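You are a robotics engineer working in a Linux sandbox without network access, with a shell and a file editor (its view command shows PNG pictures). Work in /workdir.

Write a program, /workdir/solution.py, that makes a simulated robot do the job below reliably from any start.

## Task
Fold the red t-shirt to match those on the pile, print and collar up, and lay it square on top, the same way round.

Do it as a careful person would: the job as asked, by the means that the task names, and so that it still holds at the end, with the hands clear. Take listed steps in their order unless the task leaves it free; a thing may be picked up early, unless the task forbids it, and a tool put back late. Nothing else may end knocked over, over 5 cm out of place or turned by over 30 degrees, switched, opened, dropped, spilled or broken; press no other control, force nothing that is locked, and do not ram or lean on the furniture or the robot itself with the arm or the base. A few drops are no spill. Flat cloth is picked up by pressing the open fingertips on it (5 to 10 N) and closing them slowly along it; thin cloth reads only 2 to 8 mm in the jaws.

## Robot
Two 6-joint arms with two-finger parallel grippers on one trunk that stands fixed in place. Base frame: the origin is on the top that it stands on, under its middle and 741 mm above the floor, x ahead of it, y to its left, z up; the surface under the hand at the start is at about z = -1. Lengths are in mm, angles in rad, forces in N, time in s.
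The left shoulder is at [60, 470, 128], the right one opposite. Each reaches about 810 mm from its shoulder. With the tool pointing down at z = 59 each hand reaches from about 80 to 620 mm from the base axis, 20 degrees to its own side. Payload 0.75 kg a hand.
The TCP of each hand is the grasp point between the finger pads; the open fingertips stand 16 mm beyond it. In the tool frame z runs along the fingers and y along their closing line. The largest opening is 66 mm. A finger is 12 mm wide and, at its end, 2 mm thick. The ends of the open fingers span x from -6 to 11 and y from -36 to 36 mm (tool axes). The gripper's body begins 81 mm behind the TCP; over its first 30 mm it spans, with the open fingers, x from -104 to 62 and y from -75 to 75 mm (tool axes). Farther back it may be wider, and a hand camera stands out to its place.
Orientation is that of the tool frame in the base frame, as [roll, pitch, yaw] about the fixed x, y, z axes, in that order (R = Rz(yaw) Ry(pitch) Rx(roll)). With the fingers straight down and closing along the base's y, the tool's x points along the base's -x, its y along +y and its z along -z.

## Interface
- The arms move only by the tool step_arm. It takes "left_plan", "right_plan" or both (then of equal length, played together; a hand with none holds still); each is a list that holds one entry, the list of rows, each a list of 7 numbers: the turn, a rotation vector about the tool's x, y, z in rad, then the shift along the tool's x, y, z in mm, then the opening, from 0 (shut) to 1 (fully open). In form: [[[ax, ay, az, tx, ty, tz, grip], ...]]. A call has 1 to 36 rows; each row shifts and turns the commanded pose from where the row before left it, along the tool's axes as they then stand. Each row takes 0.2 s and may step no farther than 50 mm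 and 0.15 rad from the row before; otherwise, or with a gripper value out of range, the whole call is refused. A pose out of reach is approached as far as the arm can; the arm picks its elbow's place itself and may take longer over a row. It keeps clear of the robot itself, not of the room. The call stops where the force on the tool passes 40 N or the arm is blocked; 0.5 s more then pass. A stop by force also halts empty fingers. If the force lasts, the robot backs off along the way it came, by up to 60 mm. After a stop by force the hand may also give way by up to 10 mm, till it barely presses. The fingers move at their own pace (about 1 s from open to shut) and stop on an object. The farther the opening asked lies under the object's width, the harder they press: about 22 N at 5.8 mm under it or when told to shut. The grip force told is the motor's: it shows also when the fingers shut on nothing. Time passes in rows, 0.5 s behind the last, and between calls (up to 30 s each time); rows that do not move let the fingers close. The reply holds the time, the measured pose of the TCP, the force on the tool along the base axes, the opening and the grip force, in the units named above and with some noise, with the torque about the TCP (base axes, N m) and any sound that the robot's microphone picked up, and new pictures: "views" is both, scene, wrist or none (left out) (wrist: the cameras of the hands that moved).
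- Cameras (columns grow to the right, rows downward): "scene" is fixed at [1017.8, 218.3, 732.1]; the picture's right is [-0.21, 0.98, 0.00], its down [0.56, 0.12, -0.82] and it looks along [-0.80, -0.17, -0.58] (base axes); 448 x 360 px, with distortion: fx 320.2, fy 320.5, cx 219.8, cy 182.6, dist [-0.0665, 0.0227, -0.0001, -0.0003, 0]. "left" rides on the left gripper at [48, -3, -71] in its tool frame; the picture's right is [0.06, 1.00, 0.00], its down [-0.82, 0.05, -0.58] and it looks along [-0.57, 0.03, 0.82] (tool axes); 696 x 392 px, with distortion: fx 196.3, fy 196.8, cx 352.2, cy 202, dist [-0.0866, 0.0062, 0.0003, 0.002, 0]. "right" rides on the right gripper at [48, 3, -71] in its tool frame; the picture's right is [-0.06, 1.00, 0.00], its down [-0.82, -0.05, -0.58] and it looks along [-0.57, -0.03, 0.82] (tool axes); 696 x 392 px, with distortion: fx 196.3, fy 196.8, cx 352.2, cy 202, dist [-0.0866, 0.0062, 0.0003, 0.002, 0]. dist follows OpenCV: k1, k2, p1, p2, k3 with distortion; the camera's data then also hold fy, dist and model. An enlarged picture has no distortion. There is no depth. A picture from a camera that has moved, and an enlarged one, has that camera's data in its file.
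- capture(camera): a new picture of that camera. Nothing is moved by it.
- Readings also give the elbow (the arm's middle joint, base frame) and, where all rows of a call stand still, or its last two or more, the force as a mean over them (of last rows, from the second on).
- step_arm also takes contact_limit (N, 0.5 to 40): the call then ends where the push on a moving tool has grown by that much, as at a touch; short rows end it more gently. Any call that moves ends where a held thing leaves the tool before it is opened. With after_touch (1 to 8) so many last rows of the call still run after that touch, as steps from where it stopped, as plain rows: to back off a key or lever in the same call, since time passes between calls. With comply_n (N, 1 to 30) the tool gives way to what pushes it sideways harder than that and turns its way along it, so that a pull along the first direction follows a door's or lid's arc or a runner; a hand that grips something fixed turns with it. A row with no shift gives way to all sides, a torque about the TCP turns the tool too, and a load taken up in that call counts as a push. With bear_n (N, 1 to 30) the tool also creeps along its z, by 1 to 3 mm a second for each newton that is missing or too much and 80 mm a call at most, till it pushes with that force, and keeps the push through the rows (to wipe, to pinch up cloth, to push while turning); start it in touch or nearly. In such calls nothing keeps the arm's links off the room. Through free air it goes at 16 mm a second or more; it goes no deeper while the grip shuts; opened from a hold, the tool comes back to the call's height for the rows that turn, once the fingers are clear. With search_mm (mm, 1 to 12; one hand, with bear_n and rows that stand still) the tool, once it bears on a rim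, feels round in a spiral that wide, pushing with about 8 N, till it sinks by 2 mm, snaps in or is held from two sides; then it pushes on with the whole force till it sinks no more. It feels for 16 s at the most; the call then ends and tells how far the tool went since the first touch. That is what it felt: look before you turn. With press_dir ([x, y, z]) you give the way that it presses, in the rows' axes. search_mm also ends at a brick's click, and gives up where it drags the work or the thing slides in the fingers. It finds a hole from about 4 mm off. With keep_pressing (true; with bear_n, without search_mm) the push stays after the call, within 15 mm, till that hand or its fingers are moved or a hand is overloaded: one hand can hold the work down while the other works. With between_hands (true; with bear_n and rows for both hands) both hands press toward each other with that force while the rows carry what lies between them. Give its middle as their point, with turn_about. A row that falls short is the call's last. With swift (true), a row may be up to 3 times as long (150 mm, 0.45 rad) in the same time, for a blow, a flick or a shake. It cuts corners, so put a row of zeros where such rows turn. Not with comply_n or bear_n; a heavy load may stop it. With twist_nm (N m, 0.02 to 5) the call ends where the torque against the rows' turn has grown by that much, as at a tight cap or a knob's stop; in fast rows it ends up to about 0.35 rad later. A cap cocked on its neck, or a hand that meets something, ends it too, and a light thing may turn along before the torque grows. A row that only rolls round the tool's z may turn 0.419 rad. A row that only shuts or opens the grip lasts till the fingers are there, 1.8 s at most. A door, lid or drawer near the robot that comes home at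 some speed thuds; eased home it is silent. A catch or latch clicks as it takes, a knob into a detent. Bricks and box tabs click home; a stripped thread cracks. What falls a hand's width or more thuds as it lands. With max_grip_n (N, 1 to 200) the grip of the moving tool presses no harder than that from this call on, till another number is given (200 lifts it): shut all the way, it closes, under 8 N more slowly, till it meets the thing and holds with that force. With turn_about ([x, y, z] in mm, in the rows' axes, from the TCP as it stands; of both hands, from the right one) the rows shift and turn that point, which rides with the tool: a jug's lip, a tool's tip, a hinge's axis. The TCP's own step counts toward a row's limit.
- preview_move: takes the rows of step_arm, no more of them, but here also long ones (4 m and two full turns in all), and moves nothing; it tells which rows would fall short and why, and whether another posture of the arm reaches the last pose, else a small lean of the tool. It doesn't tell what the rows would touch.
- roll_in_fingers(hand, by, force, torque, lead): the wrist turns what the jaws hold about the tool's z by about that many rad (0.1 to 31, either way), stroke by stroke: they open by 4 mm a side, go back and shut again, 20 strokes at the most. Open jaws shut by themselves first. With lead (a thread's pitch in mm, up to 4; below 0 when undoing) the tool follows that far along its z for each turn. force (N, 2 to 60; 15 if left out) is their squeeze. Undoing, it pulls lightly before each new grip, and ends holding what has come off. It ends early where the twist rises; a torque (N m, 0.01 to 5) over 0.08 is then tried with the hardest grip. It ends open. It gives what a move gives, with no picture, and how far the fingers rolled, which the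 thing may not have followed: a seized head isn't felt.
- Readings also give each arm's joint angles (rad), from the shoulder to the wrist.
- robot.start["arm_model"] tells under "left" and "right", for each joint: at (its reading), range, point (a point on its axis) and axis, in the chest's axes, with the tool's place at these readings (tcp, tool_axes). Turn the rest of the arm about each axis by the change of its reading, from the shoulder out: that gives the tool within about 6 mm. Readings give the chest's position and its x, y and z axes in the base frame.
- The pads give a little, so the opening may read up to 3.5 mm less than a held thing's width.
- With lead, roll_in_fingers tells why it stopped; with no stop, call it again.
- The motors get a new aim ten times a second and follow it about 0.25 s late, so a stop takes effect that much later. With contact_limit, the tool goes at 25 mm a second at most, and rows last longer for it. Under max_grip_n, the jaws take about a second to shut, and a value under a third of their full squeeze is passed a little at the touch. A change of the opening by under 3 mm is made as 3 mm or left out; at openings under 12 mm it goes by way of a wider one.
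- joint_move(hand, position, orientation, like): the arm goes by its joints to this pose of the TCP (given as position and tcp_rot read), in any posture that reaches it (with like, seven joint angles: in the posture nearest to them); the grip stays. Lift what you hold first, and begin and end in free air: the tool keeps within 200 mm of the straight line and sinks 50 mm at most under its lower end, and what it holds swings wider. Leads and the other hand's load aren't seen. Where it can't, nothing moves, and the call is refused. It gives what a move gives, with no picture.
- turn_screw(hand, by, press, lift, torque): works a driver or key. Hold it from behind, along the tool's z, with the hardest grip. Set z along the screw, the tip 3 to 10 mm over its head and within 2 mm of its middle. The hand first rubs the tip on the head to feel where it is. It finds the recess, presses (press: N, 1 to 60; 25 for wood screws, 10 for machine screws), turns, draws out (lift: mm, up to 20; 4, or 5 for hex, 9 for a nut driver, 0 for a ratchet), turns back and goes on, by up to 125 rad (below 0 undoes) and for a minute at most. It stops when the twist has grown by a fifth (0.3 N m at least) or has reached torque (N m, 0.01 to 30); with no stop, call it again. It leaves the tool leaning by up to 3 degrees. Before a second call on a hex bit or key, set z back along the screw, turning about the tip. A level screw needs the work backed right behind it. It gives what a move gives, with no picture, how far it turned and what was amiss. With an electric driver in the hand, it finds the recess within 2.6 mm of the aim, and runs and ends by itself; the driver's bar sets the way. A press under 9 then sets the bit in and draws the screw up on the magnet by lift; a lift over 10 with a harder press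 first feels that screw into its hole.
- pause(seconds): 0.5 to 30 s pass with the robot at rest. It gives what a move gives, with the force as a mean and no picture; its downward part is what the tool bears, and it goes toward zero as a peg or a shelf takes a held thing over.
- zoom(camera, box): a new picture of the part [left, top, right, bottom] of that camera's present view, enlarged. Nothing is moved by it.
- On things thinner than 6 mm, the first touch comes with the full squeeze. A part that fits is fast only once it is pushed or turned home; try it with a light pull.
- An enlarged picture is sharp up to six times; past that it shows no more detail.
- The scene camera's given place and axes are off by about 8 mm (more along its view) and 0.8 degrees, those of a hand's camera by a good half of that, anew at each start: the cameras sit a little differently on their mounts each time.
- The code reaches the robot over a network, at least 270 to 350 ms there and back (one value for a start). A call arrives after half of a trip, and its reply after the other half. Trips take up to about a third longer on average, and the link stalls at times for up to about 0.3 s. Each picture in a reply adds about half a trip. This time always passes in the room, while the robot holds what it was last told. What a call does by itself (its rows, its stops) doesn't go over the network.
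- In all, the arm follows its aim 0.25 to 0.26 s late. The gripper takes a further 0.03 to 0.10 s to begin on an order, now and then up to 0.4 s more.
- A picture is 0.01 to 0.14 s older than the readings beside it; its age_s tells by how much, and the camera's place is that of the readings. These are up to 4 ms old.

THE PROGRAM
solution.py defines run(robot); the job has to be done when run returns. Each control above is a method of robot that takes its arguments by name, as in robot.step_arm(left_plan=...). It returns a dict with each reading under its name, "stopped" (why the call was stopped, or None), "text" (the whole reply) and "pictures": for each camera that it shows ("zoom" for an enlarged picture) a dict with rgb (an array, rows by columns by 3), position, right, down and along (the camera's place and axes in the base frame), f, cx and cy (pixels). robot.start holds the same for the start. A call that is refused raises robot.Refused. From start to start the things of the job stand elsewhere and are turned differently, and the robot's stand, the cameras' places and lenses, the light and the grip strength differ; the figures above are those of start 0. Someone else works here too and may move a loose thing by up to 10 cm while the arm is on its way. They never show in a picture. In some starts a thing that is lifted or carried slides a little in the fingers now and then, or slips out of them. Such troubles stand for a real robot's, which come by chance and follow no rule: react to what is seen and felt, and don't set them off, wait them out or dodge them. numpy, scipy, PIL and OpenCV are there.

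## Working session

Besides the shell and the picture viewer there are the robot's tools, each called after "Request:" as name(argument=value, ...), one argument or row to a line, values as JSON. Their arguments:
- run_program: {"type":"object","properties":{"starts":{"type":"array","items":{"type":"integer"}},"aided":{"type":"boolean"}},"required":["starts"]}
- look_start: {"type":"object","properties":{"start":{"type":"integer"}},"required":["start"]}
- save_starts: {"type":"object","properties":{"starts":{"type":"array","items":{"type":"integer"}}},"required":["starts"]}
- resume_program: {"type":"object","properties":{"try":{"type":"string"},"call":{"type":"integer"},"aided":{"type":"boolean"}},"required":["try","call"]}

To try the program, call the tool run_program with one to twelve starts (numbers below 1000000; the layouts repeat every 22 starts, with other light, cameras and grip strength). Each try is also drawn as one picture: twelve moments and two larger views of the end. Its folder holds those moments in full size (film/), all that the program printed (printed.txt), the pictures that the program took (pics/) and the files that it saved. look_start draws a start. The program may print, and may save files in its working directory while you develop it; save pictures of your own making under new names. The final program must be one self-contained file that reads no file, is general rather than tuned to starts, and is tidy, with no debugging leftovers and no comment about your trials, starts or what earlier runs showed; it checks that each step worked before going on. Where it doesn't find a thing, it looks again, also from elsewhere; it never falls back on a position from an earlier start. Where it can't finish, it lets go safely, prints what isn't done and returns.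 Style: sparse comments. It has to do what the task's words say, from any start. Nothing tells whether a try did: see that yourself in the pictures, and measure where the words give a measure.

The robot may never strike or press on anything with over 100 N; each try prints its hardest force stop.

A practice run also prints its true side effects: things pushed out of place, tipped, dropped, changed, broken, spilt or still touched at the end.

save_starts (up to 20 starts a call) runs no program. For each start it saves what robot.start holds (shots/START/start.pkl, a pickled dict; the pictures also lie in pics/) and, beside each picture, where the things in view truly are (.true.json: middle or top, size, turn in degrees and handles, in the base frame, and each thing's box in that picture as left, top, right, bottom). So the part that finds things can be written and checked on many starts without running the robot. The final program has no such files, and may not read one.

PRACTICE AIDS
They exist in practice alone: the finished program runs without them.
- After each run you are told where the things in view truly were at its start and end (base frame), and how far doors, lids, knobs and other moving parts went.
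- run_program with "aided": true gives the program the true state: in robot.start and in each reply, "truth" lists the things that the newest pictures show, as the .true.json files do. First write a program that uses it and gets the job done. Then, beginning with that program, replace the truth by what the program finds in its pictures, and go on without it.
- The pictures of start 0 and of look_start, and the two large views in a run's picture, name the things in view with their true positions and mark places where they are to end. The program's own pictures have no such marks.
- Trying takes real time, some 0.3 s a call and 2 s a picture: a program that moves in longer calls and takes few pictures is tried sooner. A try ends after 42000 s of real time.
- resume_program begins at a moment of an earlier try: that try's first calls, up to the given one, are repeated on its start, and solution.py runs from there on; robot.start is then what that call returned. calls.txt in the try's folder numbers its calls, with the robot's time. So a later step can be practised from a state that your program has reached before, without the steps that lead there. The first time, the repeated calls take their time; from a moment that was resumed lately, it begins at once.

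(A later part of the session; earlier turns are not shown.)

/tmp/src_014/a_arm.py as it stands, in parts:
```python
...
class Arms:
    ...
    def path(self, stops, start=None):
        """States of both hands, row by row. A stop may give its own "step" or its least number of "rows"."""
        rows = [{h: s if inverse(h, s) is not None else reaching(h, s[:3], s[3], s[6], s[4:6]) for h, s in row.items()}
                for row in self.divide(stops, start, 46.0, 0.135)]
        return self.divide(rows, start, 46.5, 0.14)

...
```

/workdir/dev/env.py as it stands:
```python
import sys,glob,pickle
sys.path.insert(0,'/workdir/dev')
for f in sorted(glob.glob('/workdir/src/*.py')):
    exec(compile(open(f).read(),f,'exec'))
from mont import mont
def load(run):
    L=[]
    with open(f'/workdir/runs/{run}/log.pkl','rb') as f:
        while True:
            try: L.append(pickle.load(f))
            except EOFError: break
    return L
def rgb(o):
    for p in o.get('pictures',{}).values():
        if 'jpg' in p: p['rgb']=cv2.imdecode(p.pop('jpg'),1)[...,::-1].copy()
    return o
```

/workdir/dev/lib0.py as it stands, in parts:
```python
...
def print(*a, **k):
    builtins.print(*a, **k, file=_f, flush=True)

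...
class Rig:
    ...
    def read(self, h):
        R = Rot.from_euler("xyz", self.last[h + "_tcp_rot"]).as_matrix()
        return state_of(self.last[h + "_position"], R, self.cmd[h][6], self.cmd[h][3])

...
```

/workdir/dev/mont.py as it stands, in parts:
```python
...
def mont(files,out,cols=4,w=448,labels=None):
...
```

```bash
cd /workdir; cat dev/looks.py; cat dev/pics.py; for s in 221 227 239 230 241; do echo == $s; grep -E "stopped|SETBACK" runs/014_start$s/verbose.txt | cut -c1-420 | head -4; done
```

```text
"""python3 dev/looks.py run cols width starts.. : all look mosaics after the survey"""
exec(open('/workdir/dev/env.py').read())
ims=[];labs=[]
pat=os.environ.get('PAT','look')
for s in sys.argv[4:]:
    d=f'/workdir/runs/{int(sys.argv[1]):03d}_start{s}'
    import re
    m=re.search(r'pile \[ *[-\d.]+ +([-\d.]+)',open(d+'/verbose.txt').read()); mir=float(m[1])<0
    for f in sorted(glob.glob(d+'/m*.jpg'))[int(os.environ.get('FROM',1)):]:
        if not re.search(pat,os.path.basename(f)): continue
        im=cv2.imread(f); ims.append(im[130:630,190:750] if not mir else im[130:630,500:1060]); labs.append(f'{s} {os.path.basename(f)[1:-4]}')
mont(ims,'/workdir/pics/a.png',int(sys.argv[2]),int(sys.argv[3]),labs)
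"""python3 dev/pics.py cols width run_start:call:cam[,call:cam..] ..."""
exec(open('/workdir/dev/env.py').read())
ims=[];labs=[]
for a in sys.argv[3:]:
    r,rest=a.split(':',1); run,s=r.split('_')
    L={n:o for n,w,k,o in load(f'{int(run):03d}_start{s}') if o}
    for it in rest.split(','):
        n,c=it[:-1],it[-1]; n=int(n)
        if n<0: n=max(L)+1+n
        c={'s':'scene','l':'left','r':'right','z':'zoom'}[c]
        o=rgb(L[n])
        if c not in o['pictures']: continue
        im=o['pictures'][c]['rgb'][...,::-1].copy()
        if c=='scene': im=cv2.resize(im[40:292],(696,392),interpolation=cv2.INTER_CUBIC)
        if c=='zoom': im=cv2.resize(im,(696,392))
        ims.append(im); labs.append(f'{s} {n}{c[0]}')
mont(ims,'/workdir/pics/a.png',int(sys.argv[1]),int(sys.argv[2]),labs)
== 221
[25] carry<pinch t=105.2 real=630 rows=8 stops so far: 1, the hardest at 40 N stopped in row 7 (left hand): the force on the tool passed its limit at 40 N (the readings are from after the  | l [135 274  19] e[  2  -2 -24] F[0 2 4] w14.2 | r [279 -19  19] e[  2   0 -25] F[-1 -2  1] w3.8
SETBACK a move ended early: stopped in row 7 (left hand): the force on the tool passed its limit at 40 N (the readings are from after the stop); the commanded pose is now the measured one
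[32] carry<pinch t=133.3 real=724 rows=8 stops so far: 2, the hardest at 50 N stopped in row 7 (left hand): the force on the tool passed its limit at 50 N (the readings are from after the  | l [141 268  19] e[ 13   4 -24] F[3 4 7] w4.6 | r [278 -16  19] e[ -3   1 -25] F[-3 -2  0] w3.8
SETBACK a move ended early: stopped in row 7 (left hand): the force on the tool passed its limit at 50 N (the readings are from after the stop); the commanded pose is now the measured one
== 227
[13] feel_table<survey t=53.5 real=100 rows=23 stopped in row 23 (right hand): the force on the tool changed by as much as was asked; the commanded pose now  | l [409 444 -16] e[ 3 -1 11] F[ 0 -1  2] w40.9 | r [ 350 -470  -16] e[ 2  0 12] F[-2 -1  0] w39.7
[53] carry<pinch t=214.6 real=1176 rows=8 stops so far: 1, the hardest at 55 N stopped in row 7 (right hand): the force on the tool passed its limit at 55 N (the readings are from after the | l [141 -49  20] e[  1   1 -23] F[ 2 -2  4] w3.1 | r [ 257 -367   20] e[  0   2 -22] F[5 2 3] w37.2
SETBACK a move ended early: stopped in row 7 (right hand): the force on the tool passed its limit at 55 N (the readings are from after the stop); the commanded pose is now the measured one
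[60] carry<pinch t=240.1 real=1254 rows=8 stops so far: 2, the hardest at 55 N stopped in row 7 (right hand): the force on the tool passed its limit at 53 N (the readings are from after the | l [131 -56  20] e[ -2  -2 -23] F[0 2 2] w2.7 | r [ 251 -372   20] e[ -3   1 -23] F[-2  0  6] w33.2
== 239
[13] feel_table<survey t=55.0 real=101 rows=23 stopped in row 23 (left hand): the force on the tool changed by as much as was asked; the commanded pose now l | l [350 470 -20] e[ 4  1 11] F[-2 -1  4] w40.0 | r [ 409 -444  -20] e[ 3  2 12] F[-2 -1  0] w38.4
[54] carry<pinch t=237.0 real=1561 rows=8 stops so far: 1, the hardest at 44 N stopped in row 7 (right hand): the force on the tool passed its limit at 44 N (the readings are from after the | r [ 379 -401   16] e[  1   0 -22] F[0 0 1] w10.2
SETBACK a move ended early: stopped in row 7 (right hand): the force on the tool passed its limit at 44 N (the readings are from after the stop); the commanded pose is now the measured one
[61] carry<pinch t=264.8 real=1642 rows=8 stops so far: 2, the hardest at 44 N stopped in row 7 (right hand): the force on the tool passed its limit at 42 N (the readings are from after the | r [ 382 -406   16] e[ -4   2 -22] F[-2  0  5] w35.5
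== 230
[13] feel_table<survey t=53.9 real=95 rows=23 stopped in row 23 (left hand): the force on the tool changed by as much as was asked; the commanded pose now l | l [124 187 -18] e[ 2 -4 13] F[ 0  1 -1] w40.0 | r [ 386 -342  -18] e[ 1  3 13] F[-2 -1  0] w40.0
[17] carry<pinch t=72.5 real=358 rows=8 stopped in row 8 (right hand): the held thing left the tool; the commanded pose is now the measured one | l [323  99  20] e[ -2   4 -12] F[-1  2 -1] w4.2 | r [351 -83  20] e[ -2  -5 -14] F[-1 -2 -1] w0.0
SETBACK a move ended early: stopped in row 8 (right hand): the held thing left the tool; the commanded pose is now the measured one
== 241
SETBACK the left hand cannot reach [ 353. -273.   38.]
[61] shove<shove_until t=260.5 real=1628 rows=19 stops so far: 1, the hardest at 40 N stopped in row 12 (left hand): the force on the tool passed its limit at 40 N (the readings are from after the | l [412 384  82] e[-46  44 -80] F[ 4  1 -1] w65.8
SETBACK a move ended early: stopped in row 12 (left hand): the force on the tool passed its limit at 40 N (the readings are from after the stop); the commanded pose is now the measured one
```

```bash
cd /workdir && python3 - <<'E'
import sys; sys.path.insert(0,'dev')
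from mont import mont
import cv2,glob
ims=[]
for s in (220,222,224,235,238,241):
    fs=sorted(glob.glob(f'runs/014_start{s}/film/*'))
    print(s,[f.split('/')[-1] for f in fs][-3:], cv2.imread(fs[-1]).shape)
E
cat dev/mont.py; grep -h TOP runs/014_*/verbose.txt
```

```text
220 ['09_302s.png', '10_332s.png', '11_362s.png'] (400, 640, 3)
222 ['09_300s.png', '10_344s.png', '11_369s.png'] (400, 640, 3)
224 ['09_294s.png', '10_318s.png', '11_343s.png'] (400, 640, 3)
235 ['09_406s.png', '10_420s.png', '11_445s.png'] (400, 640, 3)
238 ['09_308s.png', '10_335s.png', '11_364s.png'] (400, 640, 3)
241 ['09_405s.png', '10_441s.png', '11_467s.png'] (400, 640, 3)
import sys,cv2,numpy as np,glob,os
def mont(files,out,cols=4,w=448,labels=None):
    ims=[]
    for i,f in enumerate(files):
        m=cv2.imread(f) if isinstance(f,str) else f
        m=cv2.resize(m,(w,int(m.shape[0]*w/m.shape[1])),interpolation=cv2.INTER_AREA if m.shape[1]>w else cv2.INTER_CUBIC)
        t=labels[i] if labels else ((f.split('/')[-3][4:]+' '+os.path.basename(f)[:-4]) if isinstance(f,str) else '')
        cv2.putText(m,t,(3,14),0,0.45,(0,0,0),3);cv2.putText(m,t,(3,14),0,0.45,(0,255,255),1)
        ims.append(m)
    rows=[]
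    for i in range(0,len(ims),cols):
        r=ims[i:i+cols]; h=max(m.shape[0] for m in r)
        r=[np.pad(m,((0,h-m.shape[0]),(0,0),(0,0))) for m in r]+[np.zeros((h,w,3),np.uint8)]*(cols-len(r))
        rows.append(np.hstack(r))
    cv2.imwrite(out,np.vstack(rows))
if __name__=='__main__':
    mont(sys.argv[4:],sys.argv[1],int(sys.argv[2]),int(sys.argv[3]))
TOP [11.  3.] 252 223 4.0 62.0 [13. 20.] 42.0
TOP [-0.  8.] 214 227 2.0 68.0 [ 2. 48.] 21.0
TOP [6. 1.] 214 223 -81.0 68.0 [-21.  32.] 23.0
TOP [-3.  4.] 243 228 -3.0 54.0 [-20.   4.] 31.0
TOP [17. 13.] 214 218 -3.0 64.0 [-10.  42.] 37.0
TOP [4. 8.] 228 225 -2.0 64.0 [11. 54.] 22.0
```

```bash
cd /workdir && PAT='look|end' python3 dev/looks.py 14 7 280 220 222 224 235 238 241; cp pics/a.png pics/b.png;  python3 dev/looks.py 14 6 320 227 228 230 239 240 221
```

```text
(no output)
```

View /workdir/pics/b.png

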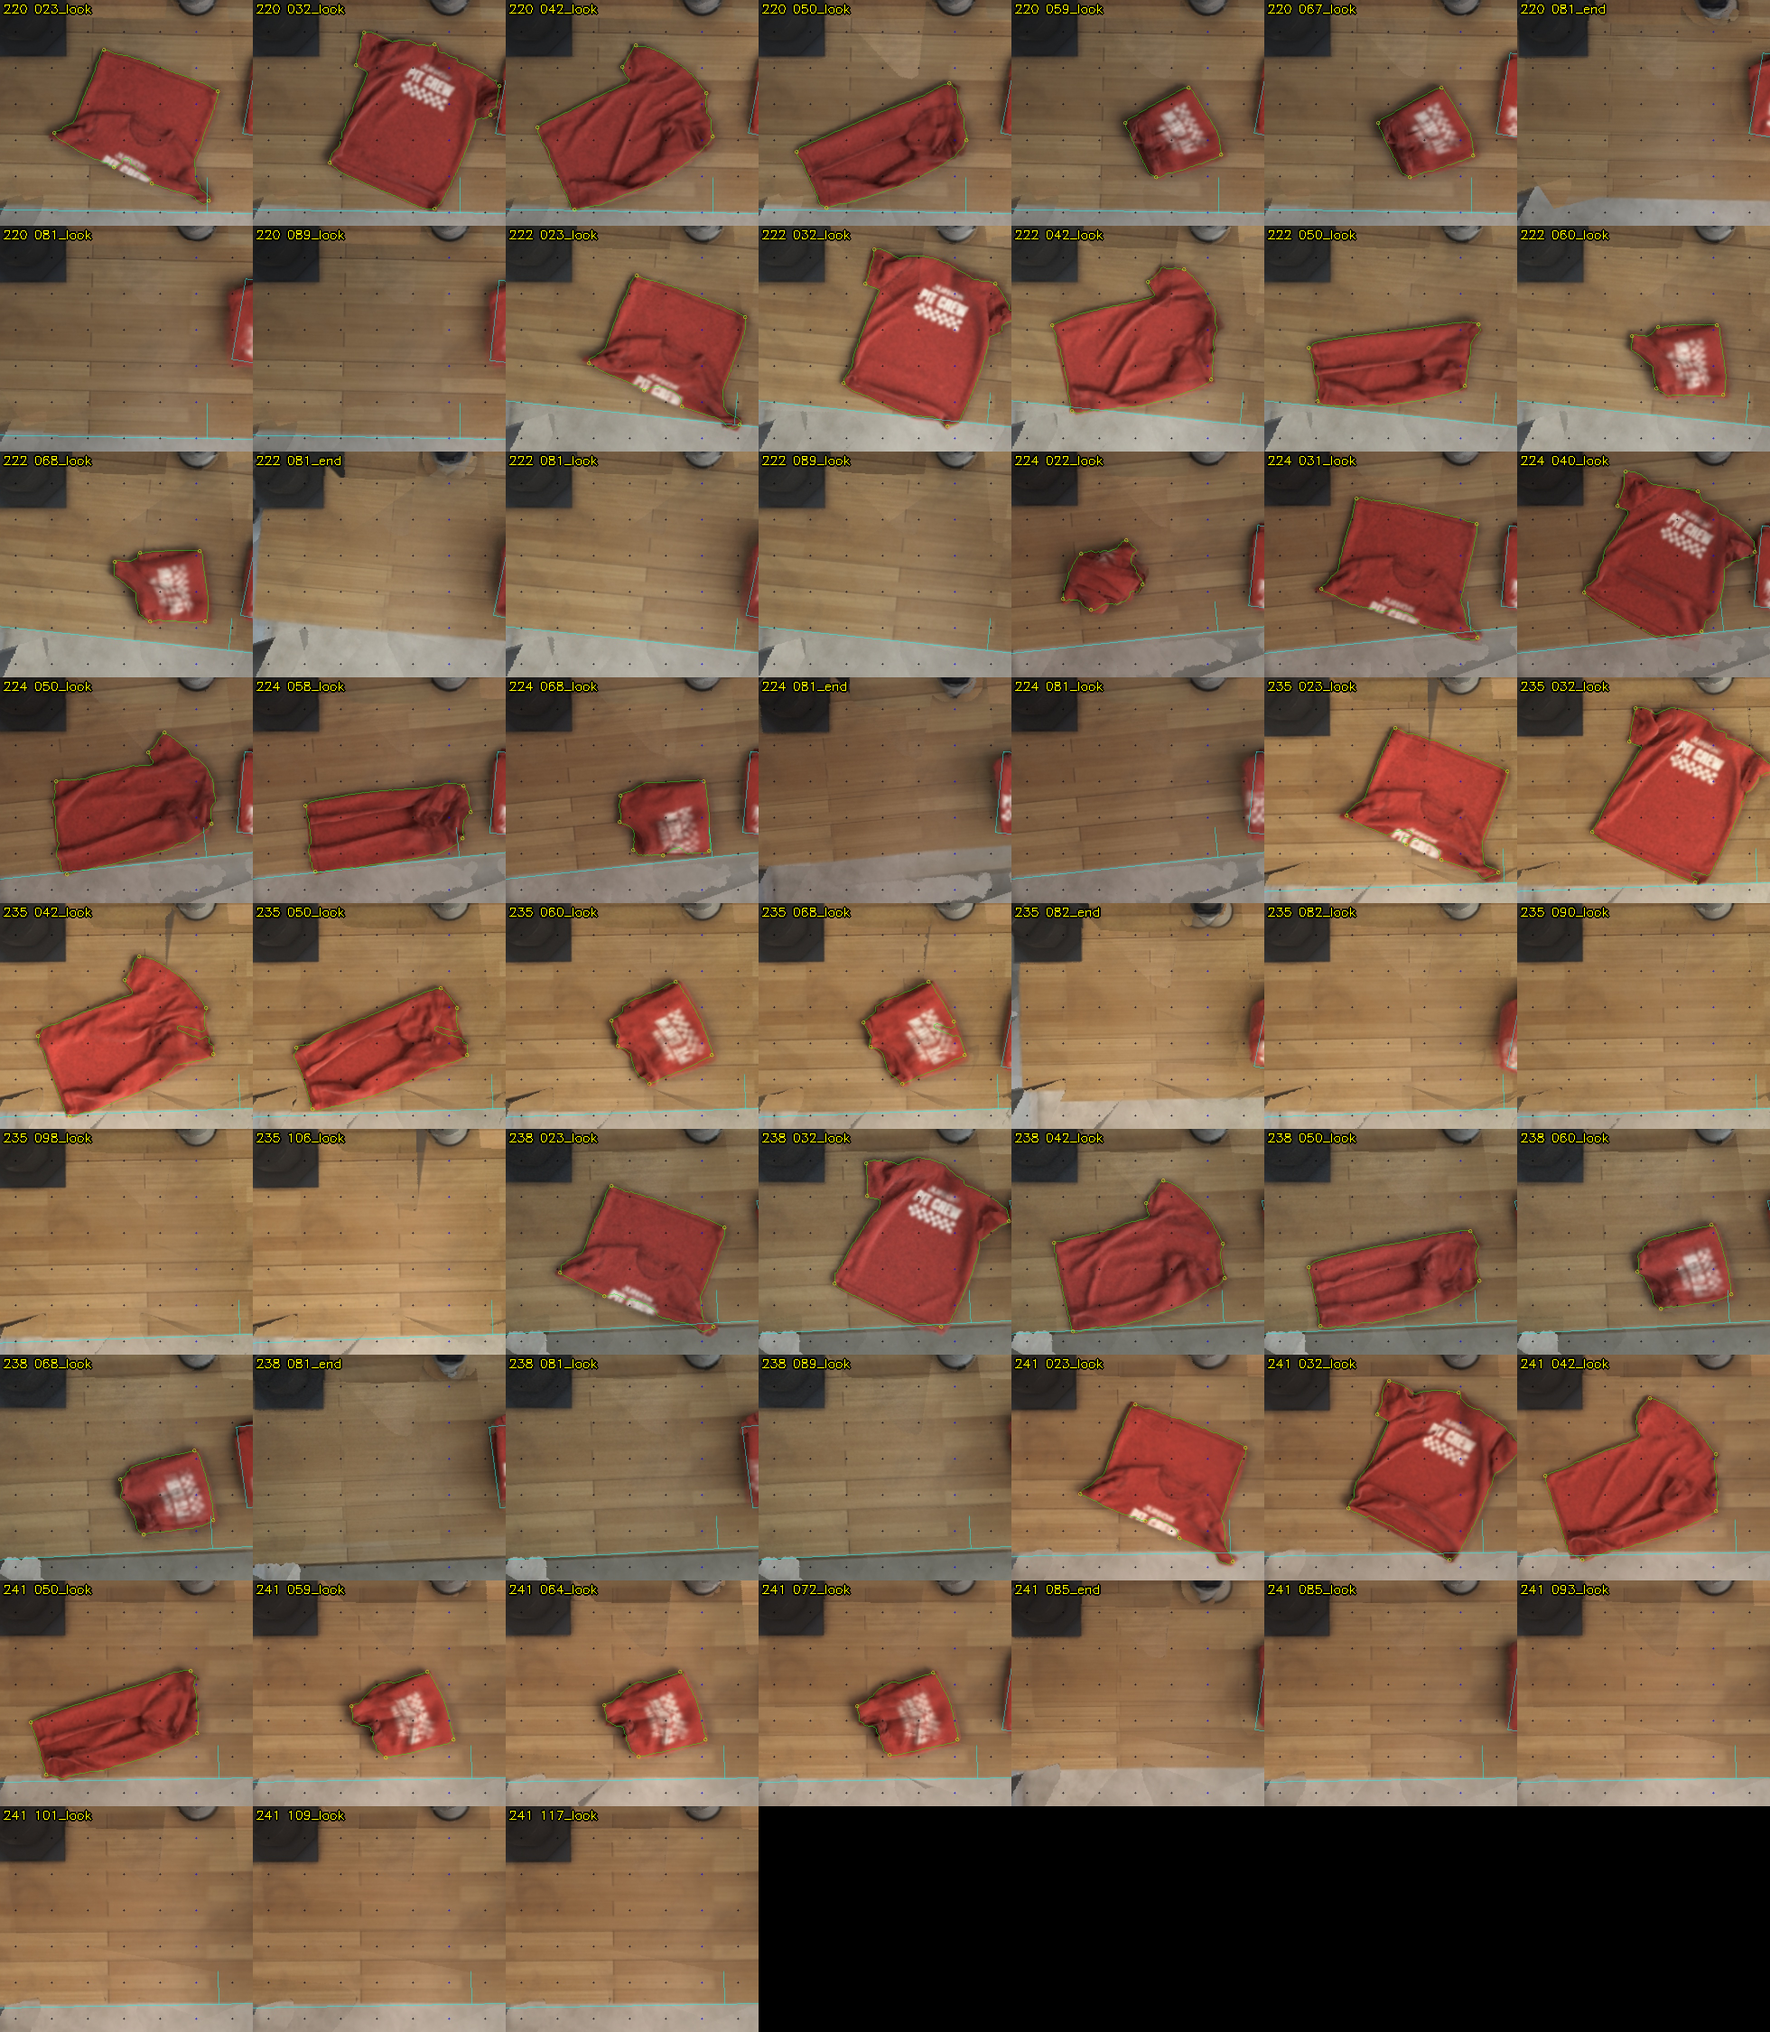

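View /workdir/pics/a.png

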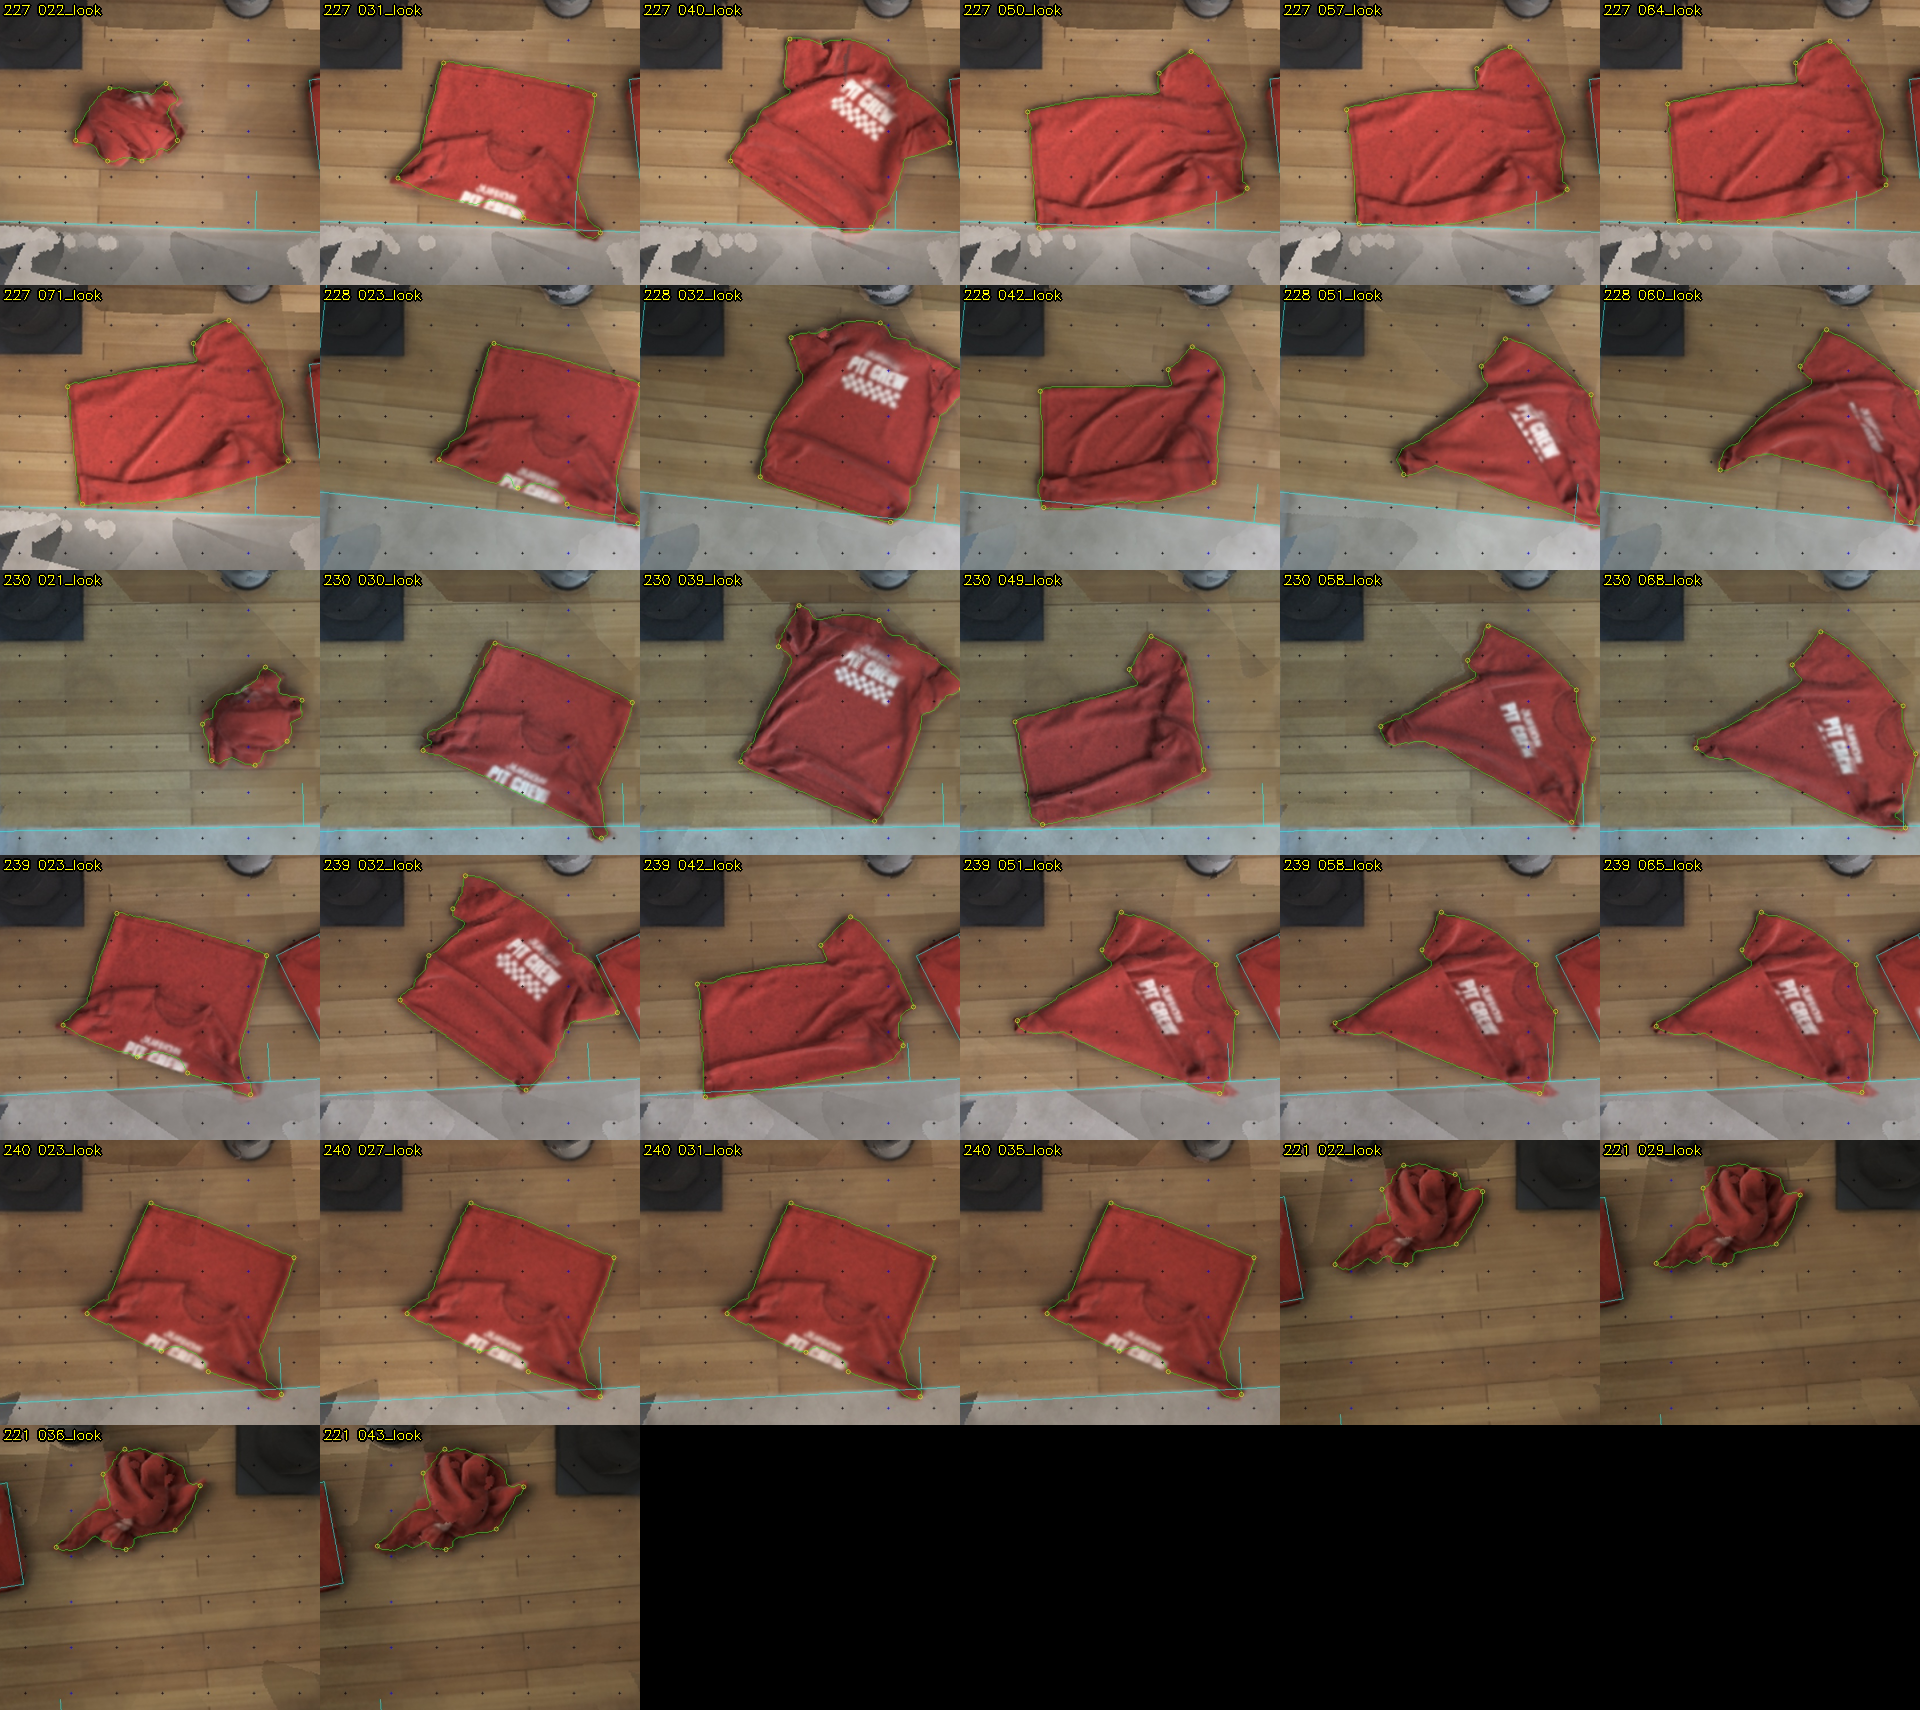

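```bash
cd /workdir && for s in 220 222; do echo == $s; sed -n '/fold_in_half/,$p' runs/014_start$s/verbose.txt | grep -v "tour<look" | cut -c1-230 | head -30; done; python3 - <<'E'
exec(open('/workdir/dev/env.py').read())
import re
ims=[];labs=[]
for s in (220,222,224,235,238,241):
    f=glob.glob(f'runs/014_start{s}/m*_end.jpg')[0]
    im=cv2.imread(f); 
    red=(im[...,2].astype(int)-im[...,1]>70); 
    y,x=np.median(np.argwhere(red),axis=0).astype(int)
    ims.append(im[y-150:y+150,x-150:x+150]); labs.append(str(s))
mont(ims,'pics/a.png',6,320,labs)
E
```

```text
== 220
fold_in_half [ 426. -188.] 203 462 234.94818724797722 {'left': array([-82.92619393, 240.91870171]), 'right': array([ 73.19327878, 204.34482595])} 260 36.20473431790816
plan 0.88 0 [] {'left': [260.16, -10.49, -4.53, -2.74, 0.12, -0.02, 0.76], 'right': [418.16, 16.84, -4.53, 0.4, 0.21, 0.02, 0.76]}
[51] pinch<take t=215.3 real=1303 rows=36 | l [260 -10 120] e[-1  7 -2] F[-3  8 -2] w50.7 | r [ 300 -200  410] e[-3 -3 -3] F[-2 -3 -6] w65.9
[52] pinch<take t=219.8 real=1308 rows=18 | l [260 -10 120] e[-1  7 -2] F[-2  9 -2] w50.7 | r [418  17 120] e[-4  1 -1] F[ -8 -10  -3] w51.1
[53] pinch<take t=222.5 real=1316 rows=4 | l [260 -10  11] e[-4  5  2] F[ 0 -1  2] w50.7 | r [418  17  11] e[-1  4  5] F[1 1 2] w51.1
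[54] carry<pinch t=226.5 real=1385 rows=8 | l [260 -10  20] e[ -2   7 -14] F[ 2 -4 -3] w3.1 | r [418  17  20] e[-2 -2 -5] F[-6 -9 -2] w3.5
[55] carry<fold_in_half t=229.3 real=1432 rows=7 | l [198 137 145] e[-1  0 -6] F[ 3 -6  0] w3.1 | r [356 164 145] e[ -3   1 -22] F[-1  0 -3] w3.5
hem end 29.24744559309903 5.743709144470655
[56] carry<fold_in_half t=234.4 real=1507 rows=16 | l [ 349 -219   27] e[-6  5 -7] F[-3 10  2] w3.1 | r [ 478 -124   27] e[ -4   0 -11] F[8 6 0] w3.5
SETBACK the left hand cannot reach [ 366. -260.   42.]
look 59 area 42881.25 pile [288. 251.] 169.0 207 227 36 [ -1. -59.]
box [386. -95.] 117.0 202 216 0.98 ink 10562.5
shove {'left': array([309.37348034, 357.42775524,   5.47482682,   1.37608172,  -0.06772029,  -0.34338603,   1.        ])} 33 0 [280. 207.] 169.0
[60] shove<shove_until t=254.4 real=1582 rows=16 | l [318 402  85] e[-1  0  7] F[1 0 2] w65.9 | r [ 260 -480  290] e[-3  2  1] F[2 0 3] w65.5
[61] shove<shove_until t=259.0 real=1587 rows=15 | l [306 343  85] e[-4  1 -4] F[ 0  0 -3] w65.9
look 67 area 42481.25 pile [286. 219.] 170.0 205 226 36 [ -3. -58.]
stack [386.23627111 -95.06652928] 5.183627878423159 201.59767539644815 216.33114854387003 -2.2114727396607705 [-83.02309206  75.49202802]
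plan 1.35 0 [] {'left': [266.62, -68.45, -4.53, -1.1, 0.05, 0.03, 0.58], 'right': [444.55, 15.21, -4.53, 1.78, -0.14, 0.38, 0.6]}
[68] pinch<take t=287.2 real=1613 rows=36 | l [267 -68 120] e[0 2 0] F[-3 11 -3] w38.2 | r [439   8 131] e[-3  0 -3] F[-9 -8 -3] w41.7
[69] pinch<take t=288.8 real=1615 rows=1 | l [267 -68 120] e[0 2 0] F[-4 12 -2] w38.2 | r [445  15 120] e[-3  1 -3] F[-9 -9 -2] w38.6
[70] pinch<take t=291.2 real=1624 rows=4 | l [267 -68  11] e[-4  5  0] F[-3  8  0] w38.2 | r [445  15  11] e[-1  1  0] F[-10  -8   1] w38.6
[71] carry<pinch t=294.3 real=1687 rows=8 | l [267 -68  20] e[  5  10 -15] F[ 3 -4 -2] w3.1 | r [445  15  20] e[-7  4 -7] F[-7 -6 -1] w3.1
[72] carry<handle t=301.8 real=1895 rows=30 | l [137 333 283] e[0 3 3] F[ 1 -2  2] w3.1 | r [108 161 283] e[-3 -1 -6] F[ -1 -10  -5] w2.7
[73] carry<handle t=304.9 real=1977 rows=8 | l [267 311 161] e[-4  4  2] F[-3  2 -2] w3.1 | r [237 139 161] e[-1  0 -4] F[ -3 -11  -4] w2.7
[74] carry<handle t=307.7 real=2051 rows=7 | l [395 289  52] e[-6  5  1] F[-4  2  1] w3.1 | r [366 117  52] e[-4  2  1] F[-5 -7  1] w2.7
[75] let_go<handle t=310.8 real=2103 rows=8 | l [395 289 180] e[-1  4 -6] F[ 1  0 -4] w30.0 | r [358 102 183] e[ -3   2 -21] F[ 0 -1 -3] w29.6
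look 81 area 0.0 pile [286. 219.] 170.0 205 226 36 [ -3. -58.]
TOP [11.  3.] 252 223 4.0 62.0 [13. 20.] 42.0
shove {'left': array([272.2744795 , 100.36808485,   5.47482682,  -1.67057147,   0.04980484,   0.49751329,   1.        ])} 31 3 [288. 261.] 174.0
[82] shove<shove_until t=338.5 real=2133 rows=16 | l [268  56  85] e[-2  6  1] F[-3 10 -1] w63.6 | r [ 260 -480  290] e[-4  2 -1] F[2 1 3] w65.9
== 222
fold_in_half [ 402. -189.] 197 433 247.07000035864263 {'left': array([-82.56028047, 251.3889932 ]), 'right': array([ 68.39635567, 197.76012967])} 260 54.734096529873455
plan 1.08 0 [] {'left': [291.08, 37.34, -7.74, -3.02, 0.11, -0.05, 0.76], 'right': [447.44, 2.51, -7.74, 0.12, 0.31, -0.02, 0.76]}
[51] pinch<take t=218.0 real=1296 rows=36 | l [292  46 133] e[ 0  2 -1] F[-2  6 -2] w50.5 | r [440  -8 133] e[ 0 -2 -7] F[-6 -8 -3] w51.0
[52] pinch<take t=219.3 real=1298 rows=2 | l [291  37 117] e[-2  2 -1] F[-4  6 -1] w50.5 | r [447   3 117] e[ 0 -2 -6] F[ -7 -10  -3] w51.0
[53] pinch<take t=222.0 real=1307 rows=4 | l [291  37   8] e[-2  0  1] F[-1  3  3] w50.5 | r [447   3   8] e[ 1 -1  0] F[1 2 5] w51.0
[54] carry<pinch t=226.2 real=1392 rows=8 | l [291  37  17] e[ -1  -1 -10] F[ 4 -6 -3] w4.2 | r [447   3  17] e[  2  -3 -14] F[ 1 -1  1] w6.6
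[55] carry<fold_in_half t=229.2 real=1450 rows=7 | l [272 196 142] e[-1 -3 -4] F[ 3 -4 -1] w4.1 | r [428 161 142] e[ -1  -2 -16] F[-5 -8 -1] w6.3
hem end 43.5575211292888 37.78189082658492
[56] carry<fold_in_half t=234.3 real=1540 rows=16 | l [ 318 -183   24] e[ 3  5 -4] F[-4 12  1] w4.1 | r [ 461 -111   24] e[ -3   2 -11] F[7 6 0] w6.4
[57] let_go<fold_in_half t=238.0 real=1592 rows=11 | l [ 310 -201  147] e[  1   1 -27] F[ 0 -2 -2] w30.0 | r [ 468 -167  155] e[ -1   0 -17] F[ 0  0 -4] w29.4
look 60 area 41637.5 pile [368. 447.] -167.0 212 235 38 [  1. -63.]
box [386. -72.] 100.0 194 202 1.06 ink 10175.0
shove {'left': array([362.47727901, 559.62748268,   2.26144512,   1.79646421,   0.07831508,  -0.34112571,   1.        ])} 264 0 [363. 239.] -196.0
[61] shove<shove_until t=257.9 real=1613 rows=16 | l [352 603  82] e[-4 -7 -7] F[-2 -2  0] w64.5 | r [ 260 -480  290] e[ 1  2 -1] F[2 1 2] w64.4
[62] shove<shove_until t=264.2 real=1622 rows=23 | l [420 370  82] e[ -6  -4 -12] F[ 1  0 -4] w64.5
look 68 area 41600.0 pile [375. 246.] 168.0 205 226 38 [ -1. -59.]
stack [385.9735042 -72.8069144] 4.886921905584122 193.86829938088852 201.26036812522707 -1.9526293567665718 [-83.61078879  64.87526335]
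plan 2.25 0 [] {'left': [305.26, 11.32, -7.74, 0.17, 0.6, 0.05, 0.58], 'right': [448.36, 25.54, -7.74, 0.44, 0.3, 0.07, 0.6]}
[69] pinch<take t=289.7 real=1649 rows=19 | l [305  11 117] e[-1  1 -2] F[-2  5  0] w37.5 | r [448  26 117] e[ 2 -2 -6] F[ -7 -10  -3] w38.9
[70] pinch<take t=292.3 real=1659 rows=4 | l [305  11   7] e[-1 -2  4] F[0 1 2] w37.5 | r [448  26   7] e[ 1 -3 -4] F[ -6 -10   2] w39.1
[71] carry<pinch t=299.7 real=1905 rows=8 | l [305  11  17] e[ -1   0 -11] F[-1 -2 -2] w6.4 | r [448  26  17] e[ -2  -1 -11] F[-5 -7  0] w6.4
[72] carry<handle t=306.8 real=2102 rows=28 | l [228 356 282] e[ 1 -7 -1] F[ 2 -5  3] w6.2 | r [196 205 282] e[  3   0 -12] F[-1 -8 -5] w4.6
[73] carry<handle t=309.9 real=2150 rows=8 | l [357 329 160] e[-9 -5 -3] F[-5  0 -2] w6.2 | r [325 178 160] e[ 0 -1 -9] F[-2 -2  0] w4.6
[74] carry<handle t=312.8 real=2213 rows=7 | l [484 302  51] e[-8 -7 -2] F[-7  1  3] w6.2 | r [452 151  51] e[-7  7 -2] F[-2  0  3] w4.6
[75] let_go<handle t=317.2 real=2284 rows=8 | l [498 299 179] e[ -3  -3 -18] F[ 0  0 -3] w30.2 | r [451 123 172] e[  2  -1 -31] F[ 2  1 -4] w29.5
look 81 area 0.0 pile [375. 246.] 168.0 205 226 38 [ -1. -59.]
TOP [-0.  8.] 214 227 2.0 68.0 [ 2. 48.] 21.0
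shove {'left': array([364.5278809 , 134.58101972,   2.26144512,  -1.7370864 ,   0.08276237,   0.49310282,   1.        ])} 202 6 [360. 441.] 193.0
[82] shove<shove_until t=343.6 real=2311 rows=16 | l [357  90  82] e[-3 -1 -2] F[-5  9 -1] w63.7 | r [ 260 -480  290] e[ 1  2 -1] F[3 0 3] w65.9
[83] shove<shove_until t=349.9 real=2357 rows=23 | l [409 307  82] e[ -4   0 -13] F[ 1 -1 -4] w63.7
```

View /workdir/pics/a.png

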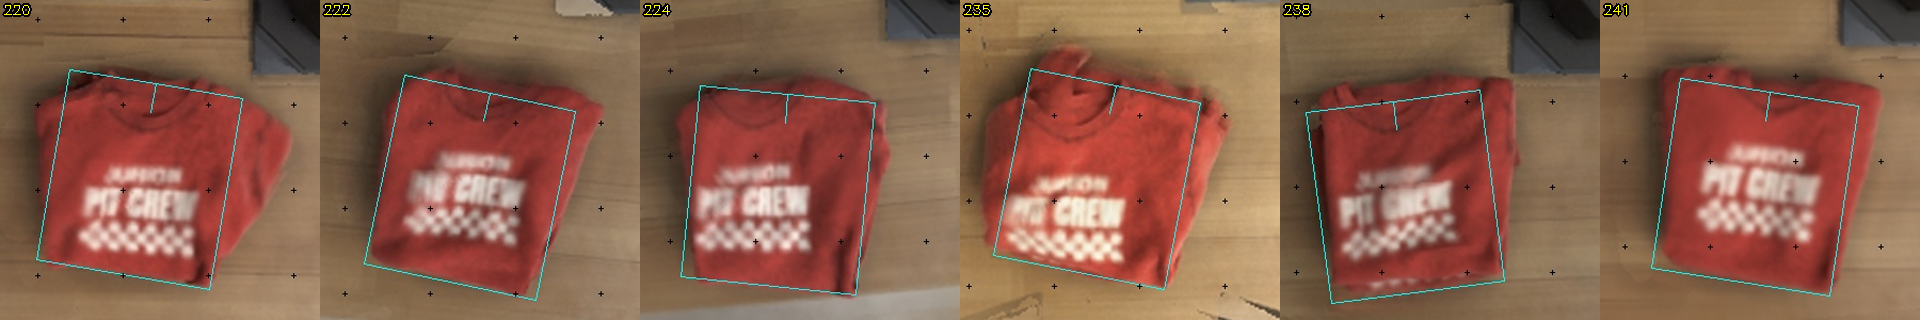

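```bash
cd /workdir && python3 dev/pics.py 4 490 14_220:72s,73s,74s,81l 14_222:72s,73s,74s,81l 14_224:72s,73s,74s,81l 14_238:72s,73s,74s,81l; cp pics/a.png pics/b.png; python3 - <<'E'
import cv2
print(cv2.imread('/workdir/runs/014_start222/film.png').shape)
E
```

```text
(1000, 1280, 3)
```

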